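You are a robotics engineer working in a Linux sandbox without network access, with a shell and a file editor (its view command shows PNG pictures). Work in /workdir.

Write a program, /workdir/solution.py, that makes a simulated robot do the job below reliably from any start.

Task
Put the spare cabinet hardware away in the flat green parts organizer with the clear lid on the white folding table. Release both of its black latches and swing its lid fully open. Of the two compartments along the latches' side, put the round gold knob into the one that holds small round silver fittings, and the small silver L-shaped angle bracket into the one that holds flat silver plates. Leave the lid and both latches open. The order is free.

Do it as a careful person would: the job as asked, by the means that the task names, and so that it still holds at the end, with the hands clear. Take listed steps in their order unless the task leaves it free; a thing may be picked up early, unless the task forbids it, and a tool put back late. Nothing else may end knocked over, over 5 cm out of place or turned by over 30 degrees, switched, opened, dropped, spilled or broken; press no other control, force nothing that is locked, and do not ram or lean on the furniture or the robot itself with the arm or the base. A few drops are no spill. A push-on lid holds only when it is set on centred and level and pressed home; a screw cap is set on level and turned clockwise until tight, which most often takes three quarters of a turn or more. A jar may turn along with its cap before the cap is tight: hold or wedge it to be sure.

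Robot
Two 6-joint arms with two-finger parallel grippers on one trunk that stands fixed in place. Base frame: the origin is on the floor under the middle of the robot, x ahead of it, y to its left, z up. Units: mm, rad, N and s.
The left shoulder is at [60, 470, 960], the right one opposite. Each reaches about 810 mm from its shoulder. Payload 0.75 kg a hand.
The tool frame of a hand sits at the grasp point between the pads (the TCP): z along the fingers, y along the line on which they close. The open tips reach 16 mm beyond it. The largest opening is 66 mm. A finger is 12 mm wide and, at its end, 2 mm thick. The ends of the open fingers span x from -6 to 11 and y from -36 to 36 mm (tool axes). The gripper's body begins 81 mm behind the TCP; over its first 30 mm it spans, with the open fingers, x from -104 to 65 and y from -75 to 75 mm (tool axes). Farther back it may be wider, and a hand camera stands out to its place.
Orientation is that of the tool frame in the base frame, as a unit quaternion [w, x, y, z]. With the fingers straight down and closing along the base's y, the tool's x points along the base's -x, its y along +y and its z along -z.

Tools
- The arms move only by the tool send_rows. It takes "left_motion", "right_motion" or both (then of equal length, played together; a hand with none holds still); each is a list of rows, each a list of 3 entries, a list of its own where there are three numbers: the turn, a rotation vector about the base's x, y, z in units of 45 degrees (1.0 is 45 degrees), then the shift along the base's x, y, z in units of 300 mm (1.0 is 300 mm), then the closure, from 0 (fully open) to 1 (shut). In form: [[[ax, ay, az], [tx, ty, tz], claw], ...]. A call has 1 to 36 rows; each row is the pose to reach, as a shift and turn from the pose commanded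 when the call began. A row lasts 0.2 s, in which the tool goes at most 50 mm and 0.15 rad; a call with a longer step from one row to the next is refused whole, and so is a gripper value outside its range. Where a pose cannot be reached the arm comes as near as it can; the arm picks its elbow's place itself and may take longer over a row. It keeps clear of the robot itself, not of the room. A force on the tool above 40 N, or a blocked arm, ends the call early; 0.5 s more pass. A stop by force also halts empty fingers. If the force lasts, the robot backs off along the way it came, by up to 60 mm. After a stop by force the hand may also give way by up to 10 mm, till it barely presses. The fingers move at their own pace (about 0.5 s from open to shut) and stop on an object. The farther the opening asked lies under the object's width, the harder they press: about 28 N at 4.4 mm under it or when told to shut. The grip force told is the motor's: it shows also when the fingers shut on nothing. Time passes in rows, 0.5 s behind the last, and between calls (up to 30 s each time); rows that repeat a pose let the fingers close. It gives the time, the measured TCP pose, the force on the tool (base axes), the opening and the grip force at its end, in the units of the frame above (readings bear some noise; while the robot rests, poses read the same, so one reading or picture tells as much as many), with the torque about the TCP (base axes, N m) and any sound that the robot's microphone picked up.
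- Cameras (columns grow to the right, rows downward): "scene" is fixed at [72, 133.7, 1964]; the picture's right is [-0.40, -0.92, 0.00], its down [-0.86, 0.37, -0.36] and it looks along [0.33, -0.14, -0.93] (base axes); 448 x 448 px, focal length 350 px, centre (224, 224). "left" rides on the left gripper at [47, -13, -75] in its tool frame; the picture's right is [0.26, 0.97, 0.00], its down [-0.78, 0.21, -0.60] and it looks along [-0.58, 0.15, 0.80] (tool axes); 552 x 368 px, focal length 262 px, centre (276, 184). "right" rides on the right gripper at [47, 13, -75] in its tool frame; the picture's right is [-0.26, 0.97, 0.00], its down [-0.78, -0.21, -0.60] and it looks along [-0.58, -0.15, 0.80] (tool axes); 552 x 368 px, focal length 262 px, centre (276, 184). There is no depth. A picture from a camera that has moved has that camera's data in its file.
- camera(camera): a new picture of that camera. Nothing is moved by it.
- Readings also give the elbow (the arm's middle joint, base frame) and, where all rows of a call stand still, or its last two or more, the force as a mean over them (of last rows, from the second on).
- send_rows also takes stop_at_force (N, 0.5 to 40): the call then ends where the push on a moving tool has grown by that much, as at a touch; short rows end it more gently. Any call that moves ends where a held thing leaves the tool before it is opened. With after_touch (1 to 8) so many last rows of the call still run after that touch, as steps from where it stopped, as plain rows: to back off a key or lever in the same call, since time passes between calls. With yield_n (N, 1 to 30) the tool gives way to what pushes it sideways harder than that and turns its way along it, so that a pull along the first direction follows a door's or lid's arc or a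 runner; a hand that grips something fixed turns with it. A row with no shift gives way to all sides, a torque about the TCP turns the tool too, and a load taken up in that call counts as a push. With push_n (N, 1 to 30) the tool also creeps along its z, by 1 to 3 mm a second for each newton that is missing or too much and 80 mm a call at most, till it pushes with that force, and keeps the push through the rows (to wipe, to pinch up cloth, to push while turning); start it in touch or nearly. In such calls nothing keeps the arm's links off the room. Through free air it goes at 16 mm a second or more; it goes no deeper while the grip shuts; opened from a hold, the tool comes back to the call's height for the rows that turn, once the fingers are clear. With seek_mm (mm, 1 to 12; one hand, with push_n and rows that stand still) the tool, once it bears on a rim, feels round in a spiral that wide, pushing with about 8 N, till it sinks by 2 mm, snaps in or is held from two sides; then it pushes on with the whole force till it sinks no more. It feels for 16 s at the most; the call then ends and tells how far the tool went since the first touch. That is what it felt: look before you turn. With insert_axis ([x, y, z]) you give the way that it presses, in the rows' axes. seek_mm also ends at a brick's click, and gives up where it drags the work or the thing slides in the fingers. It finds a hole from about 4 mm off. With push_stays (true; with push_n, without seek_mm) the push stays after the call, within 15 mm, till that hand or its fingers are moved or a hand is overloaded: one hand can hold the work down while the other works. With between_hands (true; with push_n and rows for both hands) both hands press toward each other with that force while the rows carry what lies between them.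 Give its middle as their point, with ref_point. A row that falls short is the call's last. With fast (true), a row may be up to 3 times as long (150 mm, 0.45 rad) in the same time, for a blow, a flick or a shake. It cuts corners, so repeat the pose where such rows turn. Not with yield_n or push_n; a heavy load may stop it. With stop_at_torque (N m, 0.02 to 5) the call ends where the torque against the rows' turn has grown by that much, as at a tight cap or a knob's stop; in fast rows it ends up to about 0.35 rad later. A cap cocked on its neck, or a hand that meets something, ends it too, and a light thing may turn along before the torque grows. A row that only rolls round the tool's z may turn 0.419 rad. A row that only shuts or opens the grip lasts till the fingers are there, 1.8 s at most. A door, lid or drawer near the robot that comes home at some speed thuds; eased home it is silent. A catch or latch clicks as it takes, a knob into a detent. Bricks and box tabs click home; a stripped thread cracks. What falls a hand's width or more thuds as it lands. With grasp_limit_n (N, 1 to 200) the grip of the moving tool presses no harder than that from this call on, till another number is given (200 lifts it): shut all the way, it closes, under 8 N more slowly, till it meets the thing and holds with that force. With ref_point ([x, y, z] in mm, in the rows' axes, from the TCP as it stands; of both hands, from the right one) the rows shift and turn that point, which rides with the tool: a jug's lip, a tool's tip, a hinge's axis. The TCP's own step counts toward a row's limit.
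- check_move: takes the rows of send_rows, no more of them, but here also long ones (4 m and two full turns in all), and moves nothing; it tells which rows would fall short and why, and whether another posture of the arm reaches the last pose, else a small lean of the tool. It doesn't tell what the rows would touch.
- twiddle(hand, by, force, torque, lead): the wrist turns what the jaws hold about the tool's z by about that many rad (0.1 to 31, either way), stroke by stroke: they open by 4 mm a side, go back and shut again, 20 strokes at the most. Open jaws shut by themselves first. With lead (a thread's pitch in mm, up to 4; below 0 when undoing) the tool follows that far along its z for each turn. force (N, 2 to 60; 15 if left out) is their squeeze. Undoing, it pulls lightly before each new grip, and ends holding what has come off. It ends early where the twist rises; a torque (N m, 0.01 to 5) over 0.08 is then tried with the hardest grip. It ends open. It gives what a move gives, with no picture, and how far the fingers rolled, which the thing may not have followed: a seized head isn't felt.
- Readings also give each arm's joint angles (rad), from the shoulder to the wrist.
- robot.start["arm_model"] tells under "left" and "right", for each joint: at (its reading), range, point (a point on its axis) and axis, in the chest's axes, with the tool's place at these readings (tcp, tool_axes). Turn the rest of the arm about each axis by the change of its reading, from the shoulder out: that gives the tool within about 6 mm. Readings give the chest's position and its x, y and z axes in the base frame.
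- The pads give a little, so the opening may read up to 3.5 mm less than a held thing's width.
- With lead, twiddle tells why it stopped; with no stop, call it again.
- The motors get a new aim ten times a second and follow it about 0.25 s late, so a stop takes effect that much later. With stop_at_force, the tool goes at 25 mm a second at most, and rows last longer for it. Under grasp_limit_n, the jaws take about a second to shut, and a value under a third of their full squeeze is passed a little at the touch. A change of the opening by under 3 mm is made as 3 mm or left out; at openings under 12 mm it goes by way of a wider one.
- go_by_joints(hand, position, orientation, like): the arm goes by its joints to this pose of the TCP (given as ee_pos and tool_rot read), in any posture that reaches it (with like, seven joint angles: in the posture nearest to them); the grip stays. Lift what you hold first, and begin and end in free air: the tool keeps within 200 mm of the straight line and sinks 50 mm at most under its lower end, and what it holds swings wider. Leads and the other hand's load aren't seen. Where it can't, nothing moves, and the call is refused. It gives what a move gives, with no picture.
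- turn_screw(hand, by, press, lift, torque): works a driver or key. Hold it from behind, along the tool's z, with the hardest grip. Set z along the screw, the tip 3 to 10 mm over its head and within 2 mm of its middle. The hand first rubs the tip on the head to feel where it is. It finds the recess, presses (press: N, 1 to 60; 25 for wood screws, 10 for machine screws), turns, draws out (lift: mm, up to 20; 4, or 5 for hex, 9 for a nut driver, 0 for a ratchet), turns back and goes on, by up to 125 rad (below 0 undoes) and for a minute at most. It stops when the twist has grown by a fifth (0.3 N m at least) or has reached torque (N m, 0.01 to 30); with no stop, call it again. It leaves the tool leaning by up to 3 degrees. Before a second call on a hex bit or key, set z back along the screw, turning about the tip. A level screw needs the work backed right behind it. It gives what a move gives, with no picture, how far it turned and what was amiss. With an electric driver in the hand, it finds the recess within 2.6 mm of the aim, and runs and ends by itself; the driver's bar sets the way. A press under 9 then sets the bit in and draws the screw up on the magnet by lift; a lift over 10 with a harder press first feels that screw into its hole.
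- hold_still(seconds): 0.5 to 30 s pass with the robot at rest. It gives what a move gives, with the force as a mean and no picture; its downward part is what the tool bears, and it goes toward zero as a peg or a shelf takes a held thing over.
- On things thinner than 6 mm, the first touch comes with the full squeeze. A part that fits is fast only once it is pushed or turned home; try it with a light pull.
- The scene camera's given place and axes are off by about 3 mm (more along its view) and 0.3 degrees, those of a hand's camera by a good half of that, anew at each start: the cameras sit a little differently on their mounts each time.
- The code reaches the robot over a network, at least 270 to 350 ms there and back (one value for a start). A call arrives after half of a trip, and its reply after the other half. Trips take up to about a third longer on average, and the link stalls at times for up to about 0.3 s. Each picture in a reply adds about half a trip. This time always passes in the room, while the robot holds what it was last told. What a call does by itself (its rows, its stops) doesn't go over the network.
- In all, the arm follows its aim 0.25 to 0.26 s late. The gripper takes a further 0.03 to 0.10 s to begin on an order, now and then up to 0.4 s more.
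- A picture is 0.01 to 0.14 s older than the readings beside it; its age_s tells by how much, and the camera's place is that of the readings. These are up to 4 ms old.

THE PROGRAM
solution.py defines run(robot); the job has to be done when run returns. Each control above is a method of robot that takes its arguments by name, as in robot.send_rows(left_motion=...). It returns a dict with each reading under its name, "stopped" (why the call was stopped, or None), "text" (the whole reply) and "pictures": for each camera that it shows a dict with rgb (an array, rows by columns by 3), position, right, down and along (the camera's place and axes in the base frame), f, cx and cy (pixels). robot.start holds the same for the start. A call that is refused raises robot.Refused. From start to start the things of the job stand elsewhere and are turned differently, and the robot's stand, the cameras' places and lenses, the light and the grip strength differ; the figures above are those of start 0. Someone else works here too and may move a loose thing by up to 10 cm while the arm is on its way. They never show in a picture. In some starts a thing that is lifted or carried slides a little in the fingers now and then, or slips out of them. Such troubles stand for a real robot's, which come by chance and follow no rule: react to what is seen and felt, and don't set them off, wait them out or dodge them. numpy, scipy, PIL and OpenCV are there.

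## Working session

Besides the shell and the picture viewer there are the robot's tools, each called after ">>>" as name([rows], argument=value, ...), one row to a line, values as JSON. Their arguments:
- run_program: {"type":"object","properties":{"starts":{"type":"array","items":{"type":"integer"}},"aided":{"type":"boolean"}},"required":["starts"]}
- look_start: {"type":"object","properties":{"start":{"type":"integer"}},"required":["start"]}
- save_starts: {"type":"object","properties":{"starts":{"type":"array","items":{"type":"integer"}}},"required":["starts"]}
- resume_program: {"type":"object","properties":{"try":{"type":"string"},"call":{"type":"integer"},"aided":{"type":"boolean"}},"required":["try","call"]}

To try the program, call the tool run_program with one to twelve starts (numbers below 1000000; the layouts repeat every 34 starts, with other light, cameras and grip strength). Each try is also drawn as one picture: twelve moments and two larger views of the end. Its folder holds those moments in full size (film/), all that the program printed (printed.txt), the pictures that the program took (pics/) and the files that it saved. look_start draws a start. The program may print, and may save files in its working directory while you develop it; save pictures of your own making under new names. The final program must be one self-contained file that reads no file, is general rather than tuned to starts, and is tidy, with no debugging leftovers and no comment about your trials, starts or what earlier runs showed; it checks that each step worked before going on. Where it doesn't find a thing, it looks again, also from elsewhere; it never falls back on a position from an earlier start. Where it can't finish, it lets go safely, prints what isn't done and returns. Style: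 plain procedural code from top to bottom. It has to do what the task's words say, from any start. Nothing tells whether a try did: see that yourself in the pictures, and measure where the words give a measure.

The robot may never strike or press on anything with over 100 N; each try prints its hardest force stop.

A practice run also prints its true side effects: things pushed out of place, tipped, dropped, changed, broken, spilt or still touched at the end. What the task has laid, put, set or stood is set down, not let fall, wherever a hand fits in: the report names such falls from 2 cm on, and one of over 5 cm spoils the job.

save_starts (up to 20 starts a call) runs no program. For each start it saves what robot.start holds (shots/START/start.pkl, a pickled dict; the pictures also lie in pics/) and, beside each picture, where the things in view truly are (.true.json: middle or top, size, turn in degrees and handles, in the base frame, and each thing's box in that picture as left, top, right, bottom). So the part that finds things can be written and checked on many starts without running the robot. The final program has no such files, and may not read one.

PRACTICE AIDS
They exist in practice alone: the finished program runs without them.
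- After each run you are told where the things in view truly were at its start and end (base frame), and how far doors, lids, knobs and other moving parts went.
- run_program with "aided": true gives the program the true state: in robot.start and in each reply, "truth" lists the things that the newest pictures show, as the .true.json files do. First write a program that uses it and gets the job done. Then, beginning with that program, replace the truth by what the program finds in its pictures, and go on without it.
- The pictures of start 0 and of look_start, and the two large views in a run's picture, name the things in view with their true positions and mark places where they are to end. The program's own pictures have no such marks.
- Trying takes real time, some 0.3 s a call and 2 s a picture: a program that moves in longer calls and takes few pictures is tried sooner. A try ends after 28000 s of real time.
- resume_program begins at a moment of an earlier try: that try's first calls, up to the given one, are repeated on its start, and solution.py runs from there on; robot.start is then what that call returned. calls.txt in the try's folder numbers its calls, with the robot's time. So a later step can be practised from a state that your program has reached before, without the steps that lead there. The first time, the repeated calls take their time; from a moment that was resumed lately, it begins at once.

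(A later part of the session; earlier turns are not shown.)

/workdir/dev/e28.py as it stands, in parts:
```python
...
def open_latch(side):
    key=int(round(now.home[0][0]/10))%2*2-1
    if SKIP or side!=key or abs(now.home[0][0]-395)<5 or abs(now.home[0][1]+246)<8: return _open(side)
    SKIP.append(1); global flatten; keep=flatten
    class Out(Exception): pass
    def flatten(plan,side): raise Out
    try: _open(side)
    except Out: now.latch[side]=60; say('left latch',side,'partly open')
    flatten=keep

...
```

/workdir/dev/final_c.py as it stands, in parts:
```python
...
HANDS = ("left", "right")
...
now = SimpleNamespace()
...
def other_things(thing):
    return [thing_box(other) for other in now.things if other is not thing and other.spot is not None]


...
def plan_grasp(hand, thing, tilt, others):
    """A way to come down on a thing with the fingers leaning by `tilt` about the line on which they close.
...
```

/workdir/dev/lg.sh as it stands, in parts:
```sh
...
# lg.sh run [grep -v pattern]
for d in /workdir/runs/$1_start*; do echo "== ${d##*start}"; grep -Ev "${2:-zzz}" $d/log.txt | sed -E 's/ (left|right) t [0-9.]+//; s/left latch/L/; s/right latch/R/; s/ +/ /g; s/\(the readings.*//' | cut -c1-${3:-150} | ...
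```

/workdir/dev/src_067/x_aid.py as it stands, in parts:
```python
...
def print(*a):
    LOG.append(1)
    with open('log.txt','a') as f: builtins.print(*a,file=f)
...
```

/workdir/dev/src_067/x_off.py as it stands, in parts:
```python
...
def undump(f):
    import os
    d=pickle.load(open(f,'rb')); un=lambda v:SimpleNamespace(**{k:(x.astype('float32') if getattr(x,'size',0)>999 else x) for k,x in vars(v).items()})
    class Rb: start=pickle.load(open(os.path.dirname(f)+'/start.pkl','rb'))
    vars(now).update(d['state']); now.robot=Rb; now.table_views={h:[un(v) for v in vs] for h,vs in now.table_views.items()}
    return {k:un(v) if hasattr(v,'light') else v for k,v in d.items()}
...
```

View /workdir/runs/068_start3063/film.png

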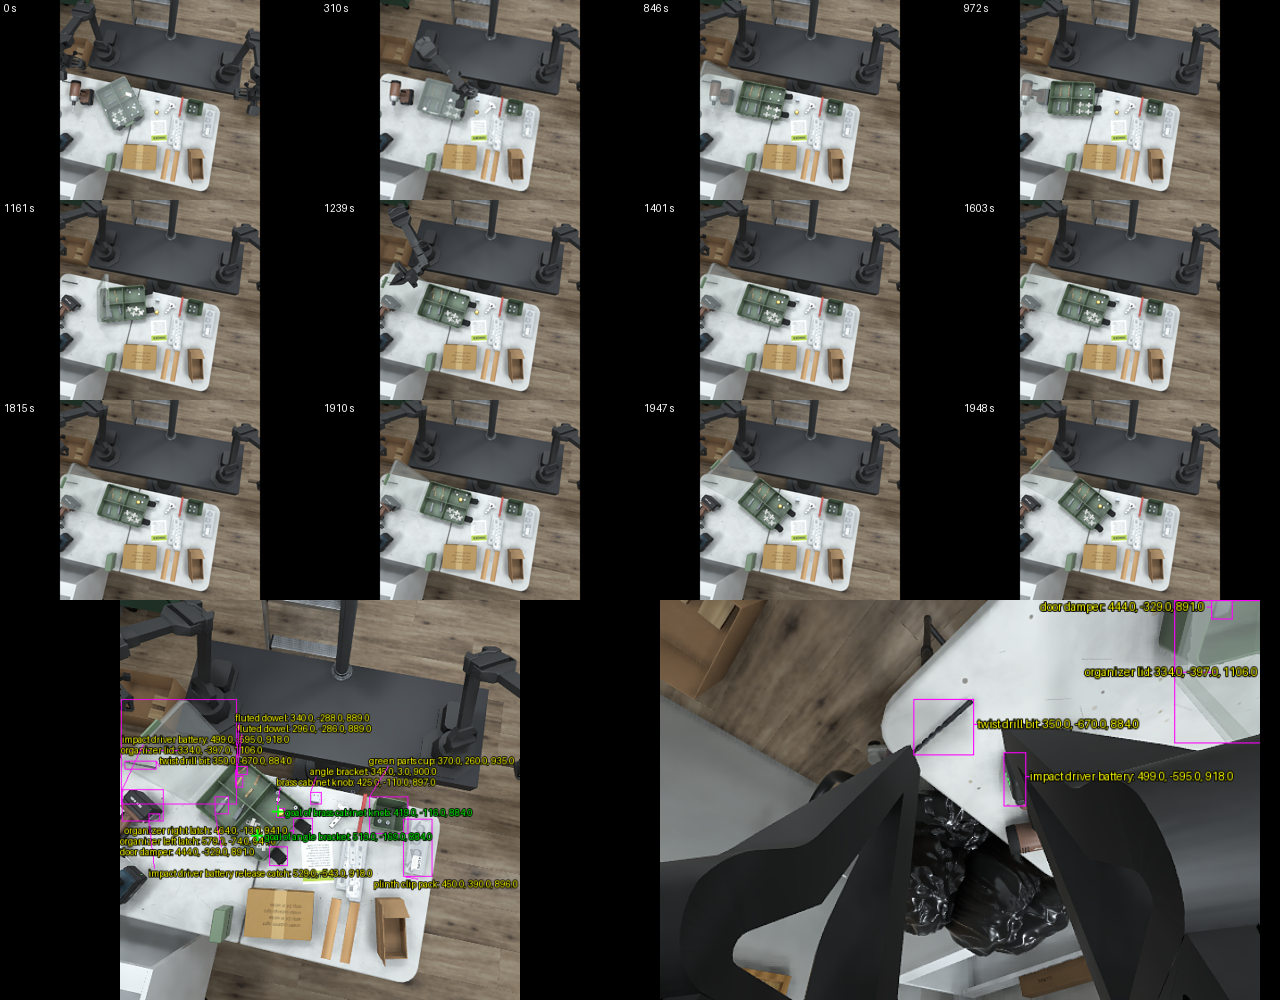

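```bash
cd /workdir; sed -n 1,27p runs/068_start3063/log.txt | cut -c1-170; echo ...; sed -n 296,402p runs/068_start3063/log.txt | sed -E 's/ (left|right) t [0-9.]+//; s/left latch/L/; s/right latch/R/; s/ +/ /g' | cut -c1-150
```

```text
    above 0.87 [-0.4 -0.5 -0.3 -0.6]
    above 0.29 [-1.1 -1.1 -0.3 -0.4]
    organizer 42553.52 [0.87, 0.29]
    above 0.87 [-0.  -0.1 -0.  -0.7]
    silver 0.31 0.05
    above 0.87 [ 0.  -0.   0.1 -0.7]
    spot knob [442.5  26.3 880.    0.2] 84.22  
    sight right [0.96] [ 0.2  0.4  0.3  0.8 -0.4 -0.1 -0.1  0.2 -0.5  0.  -0.  -0. ]
    spot knob [ 200. -720.  880.    0.] -1000000.00  
    spot knob [442.3  25.9 880.   -0.5] 964.67  
    spot bracket [ 486.2 -581.8  880.     5.8] 136.26  
    spot bracket [ 200. -720.  880.    0.] -1000000.00  
    spot bracket [ 200. -720.  880.    0.] -1000000.00  tent
    spot bracket [ 207.7 -732.9  880.     0. ] -1000000.00 tipped 
    spot bracket [578.9 -93.1 880.   -0.6] 0.00  
    spot bracket [ 566.9 -390.9  880.     2.4] 0.00  tent
    spot bracket [ 575.  -390.5  880.     2.4] 0.00 tipped 
    spot bracket [ 200. -720.  880.    0.] -1000000.00  
    spot bracket [ 200. -720.  880.    0.] -1000000.00  tent
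    spot bracket [ 207.7 -732.9  880.     0. ] -1000000.00 tipped 
    spot bracket [ 495.9 -500.6  880.     4.1] -121.87  
    spot bracket [ 419.5 -618.6  880.    -0.2] 0.00  tent
    spot bracket [ 581.1 -610.   880.     1. ] 348.27 tipped 
    best pose 115.90 [-5.  32.5  0. ] 50.00
    delivery knob 38.80
    delivery bracket 200
    above 0.86 [-0.   0.  -0.1 -0.7]
...
 above 0.96 [-1.3 -1.2 1.5 -0.1]
 lid angle 62.50 0.55 62.50 0.55
Setback: the lid doesn't open.
Traceback (most recent call last):
 File "solution.py", line 2252, in run
 step()
 ~~~~^^
 File "solution.py", line 2201, in do_job
 open_lid()
 ~~~~~~~~^^
 File "solution.py", line 1421, in open_lid
 raise Trouble("the lid doesn't open")
<run_path>.Trouble: the lid doesn't open

 above 0.87 [-0. -0. 0. 0.]
 silver 0.61 0.10
 above 0.87 [ 0. -0. -0. 0.]
 spot knob [442.5 26.3 880. 0.2] 82.55 
 spot knob [452. 26.3 880. -0.1] 543.82 
 spot bracket [ 584.3 -667.6 880. 2.5] 272.50 tent
 spot bracket [ 617.4 -669.9 880. 2.6] -60.90 
 spot bracket [ 617.8 -685.4 880. 3.4] -208.01 tent
 spot bracket [ 617.7 -693.3 880. 3.1] -7.51 tipped 
 spot bracket [ 512.7 -601.5 880. 4.2] 415.76 
 spot bracket [ 514.6 -593.9 880. -0.5] 302.59 tent
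 best pose 68.46 [30.2 19.5 0. ] 42.00
 slide left [ 92.3 -50.2 0. ] -17.68
 leg [ 61.5 -33.5 -25.7]
drag tip [ -1.4 73.2 948.5] F [5.8, -1.5, 32.3] w 0.0 
dragged tip [ 76.8 39.7 947.7] F [-14.7, -20.5, 23.4] w 0.0 
 above 0.07 [ 0.2 1. -0.1 0.1]
 above 0.38 [-4.5 1.4 0. 0. ]
 above 0.42 [-2.1 -2.7 0.9 -0.1]
 above 0.06 [ 0.2 1. -0. 0.1]
 above 0.33 [-4.5 1.2 -0. -0. ]
 above 0.41 [-2.4 0.8 -0.4 0. ]
 above 0.36 [-2.2 -0. -0.2 0.3]
 above 0.57 [-1.2 -0.2 -0.3 -0.1]
 organizer 28922.41 [0.36, 0.57]
 lid angle 2.00 -0.16 2.00 -0.16
 TRUE L 60 R 60 lid 61 moved [-67.1 45.4] 129.7
 slide left [-79.9 -61.2 0. ] -86.67
 leg [-23. -17.7 -54.5]
drag tip [ 35.5 0.2 925.4] F [-1.4, -1.8, 4.7] w 3.8 
dragged tip [ 11.1 -32.4 925.1] F [-13.9, -9.3, 2.7] w 4.0 
 above 0.72 [-1. 0.4 0.8 0.2]
 above 0.71 [ 0.2 0.4 -0.2 0.4]
 TRUE L 60 R 60 lid 61 moved [-39.3 38.5] 105.9
 slide left [-43.1 -61.7 0. ] -63.05
 leg [-17.1 -24.5 -54.5]
drag tip [ 75.9 1.3 924.5] F [1.8, 0.2, 8.5] w 3.8 
dragged tip [ 52.5 -57. 923.8] F [6.6, 15.3, 12.5] w 4.0 
 above 0.74 [ 0.8 -0.3 0.6 0. ]
 above 0.73 [0.1 0. 0.1 0.1]
 TRUE L 60 R 60 lid 61 moved [-8.8 29.9] 81.4
 slide left [ -3.4 -40. 0. ] -39.50
 leg [ -2.2 -25.3 -54.5]
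drag tip [114.6 1.5 922.5] F [-1.2, -2.3, 2.8] w 3.8 
dragged tip [108.1 -44.7 922.2] F [-11.0, -8.8, 0.7] w 4.0 
 above 0.68 [ 0.8 -0.1 0.3 0.1]
 above 0.68 [ 0.3 -0. 0.1 0.1]
 above 0.68 [ 0.1 -0. 0.1 0.1]
 above 0.76 [ 0.1 -0. 0. -0. ]
 TRUE L 60 R 60 lid 60 moved [ 9.8 22.5] 67.0
 slide left [ 6.8 -18.2 0. ] -25.25
 leg [ 6.7 -18.1 -54.5]
drag tip [ -1.5 83.1 926.3] F [0.3, 4.1, 9.9] w 3.8 
dragged tip [ 39.9 58.9 925.4] F [-7.2, -13.0, 2.6] w 4.2 
 above 0.80 [ 0.1 -0.1 1. 0. ]
 above 0.82 [0.1 0. 0.1 0.2]
 TRUE L 60 R 60 lid 60 moved [31.5 20.8] 44.4
 slide left [0.2 1.7 0. ] -2.77
 leg [ 0.2 1.7 -6. ]
drag tip [ -3.5 82.6 927.4] F [-4.0, -5.1, 4.0] w 3.8 
dragged tip [ 0.6 84. 927.8] F [-7.9, -12.6, 0.8] w 4.0 
 above 0.81 [ 0.1 -0.1 0.9 0.1]
 above 0.83 [0. 0. 0. 0.3]
 TRUE L 60 R 60 lid 60 moved [30.4 20.2] 43.8
 slide left [1. 0.8 0. ] -2.16
 swing right 15.00
swung 104.2 tip [-229.6 -0.6 1225.2] F [-9.3, -7.4, -6.3] w 0.0 
 TRUE L 60 R 60 lid 103 moved [30.4 20.2] 43.8
 above 0.99 [ 0. 0.2 -0. 0.8]
 lid angle 103.19 1.00 102.69 1.00
 above 1.00 [ 0. -0. 0. 1.]
 silver 0.55 0.09
 spot knob [443.4 24. 880. 0.1] 81.41 
 spot knob [448.4 25.9 880. -0.7] 553.19 
 spot bracket [ 535.4 -572.6 880. 6.1] -328.48 
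 spot bracket [ 561.8 -541.3 880. 1. ] -2.49 
 spot bracket [ 563.7 -554.2 880. 2.2] -151.83 tent
 spot bracket [ 571.6 -564.5 880. 4.4] 257.19 tipped 
 carry knob right 37.84 19.91 [ 399.3 -122.3 884. 5. ]
 spot knob [437.7 25.7 880. -0. ] 494.09 
 spot knob [437.3 25.3 880. 0.4] 502.47 
at thing tip [230.6 31.2 883.8] F [16.5, 25.4, 4.7] w 55.6 
gripped tip [226.5 26.5 883.2] F [16.0, 22.2, 4.3] w 26.4 
 sight right [0.98] [-0.8 0.2 -0.2 -0.7 -0.5 0.6 0.7 0. -0.1 -0.9 -0. 0.9]
put tip [ 72.8 49.6 897.1] F [11.1, 11.6, -1.6] w 26.4 
 TRUE L 60 R 60 lid 103 moved [26.3 18.9] 45.0
 spot knob [ 399.5 -119.1 884. 0.7] 547.72 
 spot bracket [ 581.2 -564.7 880. 1.5] -51.01 
 spot bracket [ 574.8 -570.4 880. 2.4] -168.20 tent
 spot bracket [ 578. -586.3 880. 5.7] 96.86 tipped 
 spot bracket [ 466.2 -597.9 880. 5.5] -50.20 
 spot bracket [ 452.3 -583.7 880. 4.5] -39.21 tent
 spot bracket [ 559.4 -617.1 880. 5.7] 55.33 tipped 
```

```bash
cd /workdir; cat src/3_plan.py; cat > dev/p24.py <<'E'
import sys,glob,time
exec(open('/workdir/dev/all.py').read())
note=lambda *a:None
d=undump(sys.argv[1]); th=d['thing']
print(th.spot, th.lie.high, th.cornered, now.origin, now.edge, now.cup, now.driver)
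for c in (False,True):
  th.cornered=c
  for h in HANDS:
    print(c,h,[ (t,round(g.cost)) for t in range(-48,49,8) for g in [plan_grasp(h,th,t,other_things(th))] if g])
print([t.spot for t in now.things])
E
OMP_NUM_THREADS=1 python dev/p24.py runs/068_start3063/place027.pkl; ls runs/065_start2077/place*
```

```text
# ---------------------------------------------------------------- the organizer and its neighbours

LID_TOP, RIM, FLOOR = 975.0, 951.2, 884.0
LID_HINGE, LATCH_HINGE = np.array([-161.0, 0, 954]), np.array([157.7, 0, 925])
LATCH_V, LATCH_LIP = 65.0, 144.5


def at(u, v, z):
    """Base coordinates of points given in the organizer's frame."""
    return now.origin + np.stack(np.broadcast_arrays(u, v, z), -1) @ now.axes.T


def lid_is_shut():
    return now.lid < 12


def lid_frame(angle):
    """Origin and axes that carry the shut lid's coordinates to where it is at this angle."""
    R = turn(-Y, np.radians(angle))
    return at(*(LID_HINGE - R @ LID_HINGE)), now.axes @ R


def lid_boxes(angle):
    frame = lid_frame(angle)
    return [box(*frame, [-163, -120, 953], [156, 120, LID_TOP], 4), box(*frame, [153, -30, 959.7], [169.6, 30, 962.5])]


def case_boxes():
    return [box(now.origin, now.axes, [-166, -121, TABLE], [153, 121, RIM])]


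def wall_boxes():
    """The open case's four outer walls and its two dividers."""
    sides = [([-166, -121], [-150, 121]), ([146, -121], [153, 121]), ([-166, -121], [153, -111]),
             ([-166, 111], [153, 121]), ([-6, -121], [3, 121]), ([-166, -3], [153, 3])]
    return [box(now.origin, now.axes, low + [TABLE], high + [RIM]) for low, high in sides]


def latch_frame(side, angle):
    """Origin and axes of a latch at this angle; shut, they are the organizer's own but for v."""
    R = turn(Y, np.radians(angle))
    return at(*(LATCH_HINGE - R @ LATCH_HINGE + side * LATCH_V * Y)), now.axes @ R


def latch_boxes(side, angle):
    frame = latch_frame(side, angle)
    return [box(*frame, [156, -19.8, 922], [160.3, 19.8, 978]),
            box(*frame, [LATCH_LIP, -19.8, 975], [160.3, 19.8, 978]),
            box(*frame, [160.3, -13.6, 972.8], [171.3, 13.6, 978])]


def organizer_model(latch):
    """The parts and divider lines by which the organizer is known in pictures."""
    parts = [(BLACK, shape) for side in latch for shape in latch_boxes(side, latch[side])]
    parts += [(TAB, lid_boxes(now.lid)[1]),
              (CASE, box(now.origin, now.axes, [-155.4, -116.8, TABLE], [151.5, 116.8, RIM]))]
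    return parts, [(at(-135, 0, 946), at(135, 0, 946)), (at(-1.7, -105, 946), at(-1.7, 105, 946))]


def frame_of(spot):
    return np.array([spot[0], spot[1], 0]), turn(Z, spot[3])


def neighbour_boxes(litter=0):
    """The table, with a layer of small things as thick as `litter`, and the tall things on it.

    The crowded back corners, behind the driver and the cup, and the pile of packs there are kept out of as a whole.
    """
    found = [box(np.zeros(3), np.eye(3), [now.edge - 10, -2000, TABLE - 200], [2000, 2000, TABLE + litter])]
    if now.driver is not None:
        frame = frame_of(now.driver)
        found += [box(*frame, [-67, -32, 1038], [92, 32, 1103], 24), box(*frame, [92, -6, 1064], [144, 6, 1078]),
                  box(*frame, [-54, -40, TABLE], [64, 40, 940]), box(*frame, [-32, -21, 925], [36, 21, 1060], 12),
                  box(frame[0], np.eye(3), [126, -400, TABLE], [500, -140, 1135], 20)]
    if now.cup is not None:
        frame = frame_of(now.cup)
        found += [box(*frame, [-64, -64, TABLE], [64, 64, 992]),
                  box(frame[0], np.eye(3), [262, -5, TABLE], [560, 250, 1060], 20),
                  box(frame[0], np.eye(3), [65, -132, TABLE - 10], [305, -35, 933], 10)]
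    return found


def organizer_boxes():
    return case_boxes() + latch_boxes(-1, now.latch[-1]) + latch_boxes(1, now.latch[1]) + lid_boxes(now.lid)


def obstacles(level):
    """What is in the way of fingers that reach down to the table, the case's floor or the shut lid."""
    own = {TABLE: organizer_boxes(), FLOOR: wall_boxes() + organizer_boxes()[1:], LID_TOP: []}
    return own[level] + neighbour_boxes()[1:]


def all_boxes():
    """What a travelling arm keeps clear of; an open lid may have sunk back a little."""
    return neighbour_boxes() + organizer_boxes() + (lid_boxes(now.lid - 5) if now.lid > 80 else [])


def strain(q):
    """Cost of a posture: a nearly straight arm reads large false forces."""
    return 40 * np.maximum(0.85 - q[..., 2], 0)


def variety(misses, count):
    """Random costs, so that a step that has missed is planned differently the next time."""
    return 15 * misses * now.random.random(count)


def on_tip(point, R):
    """Tool position that puts the lowest corner of the shut fingertips at a point."""
    sink = 4.5 * np.abs(R[..., 2, 0]) + 2 * np.abs(R[..., 2, 1])
    return point - apply(R, TIP) + sink[..., None] * Z


def plan_of(hand, cost, p, R, **more):
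    """A plan whose tool poses are kept in the organizer's frame, so that they follow it."""
    return SimpleNamespace(hand=hand, cost=cost, p=(p - now.origin) @ now.axes, R=now.axes.T @ R, **more)


def path_of(plan, shift=0 * Z):
    return solve(plan.hand, at(*(plan.p + shift).T), now.axes @ plan.R, 1)


def supposing(question, **state):
    """The answer to a question about a state other than the present one."""
    kept = {name: getattr(now, name) for name in state}
    vars(now).update(state)
    try:
        return question()
    finally:
        vars(now).update(kept)


def first_that(cost, test, most=3000):
    """Index of the cheapest candidate that passes a test, which takes indices in batches."""
    order = np.argsort(cost)[:min(most, np.isfinite(cost).sum())]
    for i in range(0, len(order), 60):
        passed = order[i:i + 60][test(order[i:i + 60])]
        if len(passed):
            return passed[0]
    return None


def best_of(plans):
    return min((plan for plan in plans if plan is not None), key=lambda plan: plan.cost, default=None)
[ 581.1 -610.   880.     1. ] [20, 20, 30] False [ 435.8 -237.7    0. ] 298.0 [366.  266.  880.    4.7] [ 429.7 -494.6  880.     0.1]
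False left []
False right []
True left []
True right []
[array([442.3,  25.9, 880. ,  -0.5]), array([ 581.1, -610. ,  880. ,    1. ])]
runs/065_start2077/place013.pkl
```

```bash
cd /workdir; sed -n 247,298p runs/068_start3063/log.txt | sed -E 's/ (left|right) t [0-9.]+//; s/left latch/L/; s/right latch/R/; s/ +/ /g' | cut -c1-150; cat src/7_lid.py
```

```text
 slide left [0. 0. 0.] 0.00
 slide left [-0.2 0.1 0. ] -0.04
 lift left 20.30
 sight left [0.75] [ 0.1 -0.6 -0.4 0.5 -0.4 0.4 -0. 0.1 0.4 0.1 -0.4 -0.7]
 sight left [0.8] [-0.2 -0. 0. 0.1 0.2 0.2 -0.2 0.1 -0. 0.2 -0.1 -0.1]
to tab tip [185.9 2.9 974. ] F [12.1, -14.6, -2.5] w 66.0 
to tab tip [168.5 7.4 964.3] F [12.8, -14.3, -1.0] w 65.6 
to tab tip [166.3 -3.2 965.4] F [12.4, -18.0, 1.8] w 66.0 
to tab tip [159.4 -5.1 957.2] F [15.4, -19.9, 3.6] w 66.0 
to tab tip [157.1 -0.4 956.6] F [18.7, -15.3, 2.1] w 66.0 
 TRUE L 60 R 60 lid -0 moved [-6.4 22.1] 50.1
pinch tip [156.7 0.9 956.3] F [2.2, -0.8, 0.3] w 60.0 
raised tip [ 137.2 -1. 1057.2] F [-19.5, 22.8, -11.7] w 60.0 
 TRUE L 60 R 60 lid 18 moved [-9.1 23. ] 50.7
 above 0.93 [-0.3 0.2 0.4 -0.2]
 lid angle 17.50 0.86 17.00 0.86
 swing right 26.17
swung 103.6 tip [-227. 88.1 1226.8] F [4.5, 6.7, 9.3] w 0.0 
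 TRUE L 60 R 60 lid 105 moved [-7.2 22.8] 50.1
 above 1.00 [-0. 0. -0.2 0.1]
 lid angle 64.10 0.55 64.10 0.55
 swing right 14.49
swung 107.6 tip [-245.5 0.2 1219.9] F [9.4, 10.8, 4.7] w 0.0 
 TRUE L 60 R 60 lid 105 moved [-12.1 17.7] 50.7
 above 1.00 [-0.1 -0.6 0.1 0.4]
 lid angle 63.00 0.58 63.00 0.58
 swing right 14.67
swung 109.1 tip [-252.9 2.2 1219.8] F [8.9, 10.6, 4.5] w 0.0 
 TRUE L 60 R 60 lid 105 moved [-13.3 1.5] 54.1
 above 1.00 [ 0.9 -1.3 1.3 0.5]
 lid angle 63.50 0.56 63.50 0.56
 swing right 14.08
swung 109.5 tip [-254.7 -0.6 1219.1] F [10.7, 13.2, 6.9] w 0.0 
 TRUE L 60 R 60 lid 105 moved [-22. -10.7] 54.1
 above 1.00 [ 0.1 -1.4 -0.1 0.4]
 lid angle 63.00 0.56 63.00 0.56
 swing right 13.99
swung 109.8 tip [-256.6 0.4 1220. ] F [-12.2, -0.9, -5.5] w 0.0 
 TRUE L 60 R 60 lid 105 moved [-33.5 -22.2] 54.7
 above 1.00 [-0.2 -1.7 0.2 0.3]
 lid angle 62.00 0.55 62.00 0.55
 swing right 13.96
swung 108.5 tip [-250.3 -1.1 1221.4] F [11.0, 10.1, 7.3] w 0.0 
 TRUE L 60 R 60 lid 105 moved [-41.7 -29.8] 55.3
 above 1.00 [-0.1 -1.3 0. 0.1]
 lid angle 61.50 0.56 61.50 0.56
 swing right 13.34
swung 108.9 tip [-251.9 0.1 1220. ] F [-13.8, 6.4, -10.7] w 0.0 
 TRUE L 60 R 60 lid 105 moved [-58.3 -32.1] 59.3
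 above 0.96 [-1.3 -1.2 1.5 -0.1]
 lid angle 62.50 0.55 62.50 0.55
Setback: the lid doesn't open.


# ---------------------------------------------------------------- the lid

TAB_PINCH = np.array([166.0, 0, 961])
AJAR, OPEN_ENOUGH, FULLY_OPEN = 6, 98, 105


def on_lid(points, angles):
    """Where points (..., 3) of the shut lid are at each of the angles, as (..., angle, 3)."""
    return np.stack([origin + points @ axes.T for origin, axes in map(lid_frame, angles)], -2)


def lid_angle(view, angles):
    """The angle at which a picture shows the lid's tab; None if it shows it at none of them."""
    values, shifts = [], now.axes[:, 1] * np.arange(-8, 8.1, 2)[:, None, None]
    for angle in angles:
        marks = outline(view, [(TAB, lid_boxes(angle)[1])])
        values.append(support(view, marks, marks.points + shifts, 0.8).max() if len(marks.kind) > 25 else 0)
    k = np.argmax(values - 0.005 * np.abs(angles - now.lid))
    note('lid angle', angles[k], values[k], angles[np.argmax(values)], max(values))
    return angles[k] if values[k] > 0.55 else None


def tip_angle(hand):
    """The angle of a lid that rests on a hand's fingertips."""
    p, R = pose(hand)
    tip = (p + R @ TIP - at(*LID_HINGE)) @ now.axes
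    return np.degrees(np.arctan2(tip[2], tip[0]))


def see_lid(doubt):
    """Measure the lid's angle, from above or else with a hand's camera."""
    angles = np.arange(max(now.lid - doubt, 0), min(now.lid + doubt, FULLY_OPEN + 3), 0.5)
    angle = lid_angle(track(10), angles)
    target = on_lid(TAB_PINCH, [now.lid])[0]
    hand = min(HANDS, key=lambda hand: (not now.calibrated[hand], norm(target - SHOULDER[hand])))
    for distance in (280, 380, 200):
        if angle is None:
            goal = plan_view(hand, target, distance, unit(target - SHOULDER[hand] - 400 * Z))
            if goal is not None:
                travel(hand, goal, 0)
                angle = lid_angle(look(hand), angles)
    return angle


def plan_lift(hand, misses=0):
    """A way to pinch the lid's tab across its width, which nearly fills the open hand, and raise it.

    The hand comes down rolled: one finger passes the tab's end wide and moves up to it, then the other one follows.
    """
    tilt, lead, sense, steps = grid(np.arange(10, 65, 6), [-1, 1], [-1, 1], [0, 1, 2])
    out, across = now.axes[:, 0], now.axes[:, 1]
    level = tool_axes(np.arctan2(sense * across[1], sense * across[0]), np.radians(sense * tilt))
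    aside, back = lead[:, None] * across, -level[:, :, 2]
    rolled = turn(np.cross(back, aside), np.radians(15)) @ level
    R = np.stack([rolled] * 4 + [level] * 8, 1)
    angles = np.linspace(0, [20, 28, 36], 6).T
    tab = np.array([on_lid(TAB_PINCH, row) for row in angles])[steps]
    wide, high = np.array([[7, 7, 7, -2, -2], [60, 14, -7, -7, -9]])[:, :, None]
    finger = tab[:, :1] + (30 + wide) * aside[:, None] + high * back[:, None] + 1.5 * out
    way_in = finger - 33 * (lead * sense)[:, None, None] * R[:, :5, :, 1] - apply(R[:, :5], TIP)
    p = tab - 10 * back[:, None] - apply(level, TIP)[:, None]
    p = np.concatenate([way_in, p, p[:, -1:] + 18 * back[:, None] + 22 * unit(tab[:, -1:] - at(*LID_HINGE))], 1)
    q = solve(hand, p, R)
    cost = 0.008 * (tilt - 24) ** 2 + strain(q).max(1) + 4 * (2 - steps) + np.abs(q[:, 0, 5] - joints(hand)[5])
    cost += 20 * np.maximum(apply(rolled, mount(hand)[1][:, 2])[:, 2] + 0.5, 0) + variety(misses, len(cost))
    k = np.flatnonzero(continuous(q))
    gap = np.minimum(room_gap(hand, q[k], 66, neighbour_boxes(45), FINGERS).min(1) - 8,
                     room_gap(hand, q[k, :6], 66, case_boxes() + lid_boxes(0), FINGERS).min(1) - 6)
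    if not np.any(gap > 0):
        return None
    cost[k] += np.where(gap > 0, np.maximum(12 - gap, 0), np.inf)
    k = k[np.argmin(cost[k])]
    return plan_of(hand, cost[k], p[k], R[k])


def lift(plan):
    """Pinch the tab, raise it and let it go."""
    hand = plan.hand
    travel(hand, path_of(plan)[0], 0)
    if sight(hand, 6) is None:
        return
    follow(hand, path_of(plan)[1:2])
    sight(hand, 2)
    path, held = path_of(plan), True
    for q in path[1:6]:
        if held:
            follow(hand, q[None])
            settle(hand, q, 2.5)
            p, R = true_pose(hand, q)
            held = (p - pose(hand)[0]) @ R[:, 2] < 6
            tell(hand, 'to tab')
    spy(hand)
    if held:
        grip(hand, 0, grasp_limit_n=16)
        held = 44 < width(hand) < 62
        tell(hand, 'pinch')
    if held:
        follow(hand, path[6:-1])
        tell(hand, 'raised')
        now.lid = tip_angle(hand) if width(hand) > 30 else AJAR
    grip(hand, 66, grasp_limit_n=200)
    if held:
        follow(hand, path[-1:])
    else:
        reach(hand, pose(hand)[0] - 50 * pose(hand)[1][:, 2])
    spy(hand)


def plan_swing(hand, last=FULLY_OPEN):
    """A way to push the partly open lid on to an angle, from inside with the shut fingertips."""
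    angles = np.linspace(np.interp(now.lid, [12, 20, 80], [7, 11, 71]), last, 9)
    spare = np.interp(now.lid, [12, 20], [6, 20])
    R = attitudes(105, 15, 6)
    k, u, v, share = grid(range(len(R)), [70, 120], [-85, 0, 85], [0, 0.5, 1])
    keep = tilt_of(R)[k] > 40
    k, u, v, share = k[keep], u[keep], v[keep], share[keep]
    R = turn(-now.axes[:, 1], np.radians(share[:, None] * (angles - last))) @ R[k, None]
    into = (R[..., 2] * np.array([lid_frame(angle)[1][:, 2] for angle in angles])).sum(-1)
    keep = into.min(1) > -0.05
    R, u, v = R[keep], u[keep], v[keep]
    tips = on_lid(np.stack([u, v, 0 * u + 950], -1), angles)
    tips = np.concatenate([tips[:, :1] - 60 * R[:, :1, :, 2], tips], 1)
    R = np.concatenate([R[:, :1], R], 1)
    p = tips - apply(R, TIP)
    q = solve(hand, p, R)
    cost = 0.2 * (120 - u) + 0.05 * np.abs(v) + strain(q).max(1) + 3 * norm(np.diff(q, axis=1)).sum(1)
    cost += 4 * norm(q[:, 0] - PARKED[hand]) + 0.1 * np.maximum(150 - (tips - 215 * R[..., 2])[..., 0].min(1), 0)
    cost[~continuous(q)] = np.inf

    def clear(i):
        gap = room_gap(hand, q[i], 0, neighbour_boxes(45) + organizer_boxes()[:-2]).min(1)
        gap = np.minimum(gap, room_gap(hand, q[i, :2], 0, lid_boxes(now.lid)).min(1)) - spare
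        for step, angle in enumerate(angles):
            gap = np.minimum(gap, room_gap(hand, q[i, step + 1], 0, lid_boxes(angle), FINGERS) - 10)
        return gap > 0

    k = first_that(cost, clear, most=1200)
    return None if k is None else plan_of(hand, cost[k], p[k], R[k])


def swing(plan):
    """Push the lid over, and come back the same way."""
    hand, path = plan.hand, path_of(plan)
    travel(hand, path[0], 1)
    if follow(hand, path[1:]):
        settle(hand, path[-1], 4)
    now.lid = np.clip(tip_angle(hand), now.lid, FULLY_OPEN)
    tell(hand, 'swung %.1f' % tip_angle(hand))
    spy('scene')
    anchor(hand)
    follow(hand, path[np.nanargmin(norm(path - joints(hand)))::-1])


def shut_if_ajar():
    """Press a lid that stands ajar shut again: only so can the organizer be slid, or the tab be pinched anew."""
    if not AJAR <= now.lid < 60:
        return
    strokes = on_lid(np.stack(grid([60, -10], [-70, 0, 70], [LID_TOP]), -1), np.linspace(now.lid + 15, 0, 6))
    plan = best_of(plan_stroke(points, neighbour_boxes(), 15) for points in strokes)
    if plan is not None:
        take_turn(plan.hand)
        travel(plan.hand, plan.path[0], 1)
        if follow(plan.hand, plan.path[1:]):
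            settle(plan.hand, plan.path[-1], 3)
        tell(plan.hand, 'pressed shut')
        rise(plan.hand, 55)
        now.lid = 0
        now.lid = see_lid(FULLY_OPEN) or 0
        spy('scene')
    if not lid_is_shut():
        raise Trouble("the lid is stuck half open")


def open_lid():
    """Raise the lid by its tab and push it over, until it is seen to be fully open."""
    last, swings, misses = FULLY_OPEN - 0.5, 0, 0
    for _ in range(9):
        shut = lid_is_shut()
        plan = best_of(plan_lift(hand, misses) if shut else plan_swing(hand, last) for hand in HANDS)
        if plan is None:
            make_room()
            continue
        note('lift' if shut else 'swing', plan.hand, plan.cost)
        take_turn(plan.hand)
        if shut:
            lift(plan)
        else:
            swing(plan)
            swings += 1
        # The hand tells a small angle better than a picture does, unless the lid has left it.
        angle = see_lid(45)
        if angle is not None and (not shut or abs(angle - now.lid) > 8):
            now.lid = min(angle, FULLY_OPEN)
        if now.lid >= max(FULLY_OPEN - 1 - 2 * swings, OPEN_ENOUGH):
            return
        if lid_is_shut():
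            misses += 1
            check_latches(misses > 1)
            make_room()
        elif not shut:
            last = min(last + min(FULLY_OPEN - now.lid, 4), FULLY_OPEN + 5)
    raise Trouble("the lid doesn't open")
```

```bash
cd /workdir; cat src/5_look.py; ls runs/068_start3063/pics | head -30
```

```text
def plan_view(hand, target, distance, toward=-Z, between=False, extra=None):
    """Joint angles from which the hand's camera sees a point above its open fingers, or between them."""
    place, axes = mount(hand)
    ray = axes @ unit([0, 0.25 if between else -0.36, 1])
    R = attitudes(80, 10, 18)
    gaze = apply(R, ray)
    q = solve(hand, target - distance * gaze - apply(R, place), R)
    cost = np.degrees(np.arccos(np.clip(gaze @ toward, -1, 1))) ** 2 / 40 + 12 * norm(q - joints(hand)) + strain(q)
    if extra is not None:
        cost = cost + extra(R)
    cost[np.isnan(cost)] = np.inf
    line = target - np.linspace(45, distance, 12)[:, None] * gaze[:, None]
    k = first_that(cost, lambda i: (room_gap(hand, q[i], 66, all_boxes()) > 28)
                   & (arm_gap(hand, q[i], 66, other_arm(hand)) > 40) & (box_gap(line[i], all_boxes()).min(1) > 8))
    return None if k is None else q[k]


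def park(hand):
    """Take the arm out of the scene camera's way."""
    if norm(joints(hand) - PARKED[hand]) > 0.15:
        travel(hand, PARKED[hand])


def shift_organizer(x, y, yaw):
    now.origin, now.axes = now.origin + [x, y, 0], turn(Z, yaw) @ now.axes


def organizer_motions(pivot):
    return np.array([[0, 0, 0, *X], [0, 0, 0, *Y], [*Z, *np.cross(Z, pivot - now.origin)]])


def fit_from_above(view, doubt):
    """Edge support, origin and axes of the organizer in a scene picture; its pose is known to `doubt` mm."""
    sizes, pivot = doubt * np.array([1, 1, 0.005]), at(0, 0, RIM)
    motions = np.vstack([sizes[:, None] * organizer_motions(pivot), [0, 0, 0, *(4 * unit(pivot - view.eye))]])
    shares, quality = align(view, organizer_model(now.latch), pivot, motions)
    note('above', quality, shares)
    x, y, yaw = shares[:3] * sizes
    return quality, now.origin + [x, y, 0], turn(Z, yaw) @ now.axes


def adopt(fits, least):
    """Take the best of some fits as the organizer's pose, if it is good enough."""
    quality, origin, axes = max(fits, key=lambda fit: fit[0])
    if quality > least:
        now.origin, now.axes = origin, axes
    return quality > least


def sight_from_above(view, doubt, least):
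    """Correct the organizer's pose by a scene picture, searching wider while the fit is poor."""
    fits = []
    for wider in (doubt, 20, 45):
        fits.append(fit_from_above(view, wider))
        if fits[-1][0] > 0.7:
            break
    return adopt(fits, least)


def sight(hand, doubt, latches=None):
    """Correct the arm's error, and the organizer's pose, by the hand's camera. Returns the view, or None.

    The model is tried with each of the given pairs of latch angles, and with an open latch brushed back.
    """
    picture = now.robot.camera(camera=hand)["pictures"][hand]
    (p, R), (shifted, turned) = pose(hand), true_pose(hand, joints(hand) + 1e-4 * np.eye(6))
    arm = np.array([.004, .004, .004, .012, .012, .012, 1.5, 1.5, 1.5])
    if not now.calibrated[hand]:
        arm = np.array([.01, .01, .01, .04, .04, .04, 6, 6, 4])
    sizes = np.concatenate([arm, doubt * np.array([1, 1, 0.005])])
    motions = np.vstack([np.hstack([rotvec(turned @ R.T), shifted - p]) / -1e-4, -np.eye(6)[3:], organizer_motions(p)])
    view = view_of(hand, picture)
    brushed = [{**now.latch, side: now.latch[side] - back}
               for side in (-1, 1) for back in (15, 30) if now.latch[side] > 40]
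    fits = []
    for guesses in (latches or [now.latch], brushed):
        if all(quality < 0.6 for _, quality in fits):
            fits += [align(view, organizer_model(latch), p, sizes[:, None] * motions) for latch in guesses]
    shares, quality = max(fits, key=lambda fit: fit[1])
    note('sight', hand, [f[1] for f in fits], shares)
    if quality < 0.54:
        return None
    change = shares * sizes
    now.bias[hand], now.offset[hand] = now.bias[hand] + change[:6], now.offset[hand] + change[6:9]
    now.calibrated[hand] = True
    shift_organizer(*change[9:])
    return view_of(hand, picture)


def latch_angle(view, side, expected):
    """How far a latch is open, by its edges and by whether its hook still covers the shut lid."""
    hook = at(*grid(np.arange(146, 153.0), side * LATCH_V + np.arange(-15, 16.0), [LID_TOP + 2]))
    hook = hook[in_sight(view, hook)]
    if len(hook) < 30:
        return None
    angles, values = np.arange(60, -1, -5.0), []
    if lid_is_shut():
        lid_like = view.light + 5 * cv2.GaussianBlur(view.green, (0, 0), 1)
        lid = at(*grid(np.arange(116, 138.0, 2), side * LATCH_V + np.arange(-44, 45.0, 2), [LID_TOP]))
        lid = np.median(sample(lid_like, project(view, np.vstack([lid[in_sight(view, lid)], hook[:1]]))))
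        covered = np.mean(sample(lid_like, project(view, hook)) < lid - 0.4) > 0.55
        angles = angles[(angles <= 10) == covered]
    case = [(CASE, shape) for shape in case_boxes() + lid_boxes(now.lid)[:1]]
    shifts = at(*grid(np.arange(-2, 2.1, 0.8), np.arange(-3, 3.1, 0.75), [0])) - now.origin
    for angle in angles:
        marks = outline(view, [(BLACK, shape) for shape in latch_boxes(side, angle)] + case)
        marks = SimpleNamespace(**{name: value[marks.kind == BLACK] for name, value in vars(marks).items()})
        values.append(support(view, marks, marks.points + shifts[:, None]).max() if len(marks.kind) > 8 else -1)
    note('angles', side, np.round(values, 2).tolist())
    return angles[np.argmax(values - 0.005 * np.abs(angles - expected))]


def off_organizer(points):
    return box_gap(points * [1, 1, 0] + [0, 0, 900], case_boxes()) > 5


def find_organizer(view):
    """Find the shut organizer anywhere in a picture."""
    spot, area = locate([view], ORGANIZER, lambda points: points[..., 0] > 0, 12, 1)
    fits = [supposing(lambda: fit_from_above(view, 10), origin=origin, axes=axes, lid=0)
            for origin, axes in (frame_of(spot), frame_of(spot + [0, 0, 0, np.pi]))]
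    note('organizer', area, [f[0] for f in fits])
    return area > 15000 and adopt(fits, 0.5)


def search_organizer():
    """Look for the organizer with each hand's camera, from high over the table."""
    middle = np.array([450, 0, TABLE])
    for hand in HANDS:
        goal = plan_view(hand, middle, 640, unit(middle - SHOULDER[hand] - 600 * Z))
        if goal is not None:
            travel(hand, goal, 0)
            found = find_organizer(look(hand))
            park(hand)
            if found:
                return True
    return False


def track(doubt):
    """Find the organizer again from above, after it may have moved by `doubt` mm."""
    for hand in HANDS:
        park(hand)
    for attempt in range(3):
        if attempt == 2 and not search_organizer():
            break
        view = look("scene")
        if sight_from_above(view, doubt, 0.48):
            return view
        if find_organizer(view):
            now.lid = now.lid if lid_angle(view, np.arange(3.0)) is None else 0
            return view
    raise Trouble("the organizer isn't found")


def survey(view, beside):
    """Find the table's near edge and the tall things on it."""
    x, y = np.meshgrid(np.arange(150, 450, 2.0), np.arange(-400, 400, 5.0))
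    points = np.stack([x, y, 0 * x + TABLE], -1)
    seen = in_sight(view, points)
    white = (sample(tint(view, "white"), project(view, points)) * seen).sum(0) / (seen.sum(0) + 1)
    now.edge = x[0, np.argmax(white > 0.5 * np.median(white[-40:]))]
    spot, area = locate([view], DRIVER, off_organizer, 12, 3)
    now.driver = spot if area > 1000 else None
    spot, area = locate([view, beside], CUP, off_organizer, 3, 3)
    now.cup = spot if area > 2500 else None
000_left.json
000_left.png
000_right.json
000_right.png
000_scene.json
000_scene.png
001_scene.json
001_scene.png
005_scene.json
005_scene.png
006_scene.json
006_scene.png
008_right.json
008_right.png
011_right.json
011_right.png
013_right.json
013_right.png
016_right.json
016_right.png
019_scene.json
019_scene.png
022_right.json
022_right.png
024_right.json
024_right.png
027_scene.json
027_scene.png
028_scene.json
028_scene.png
```

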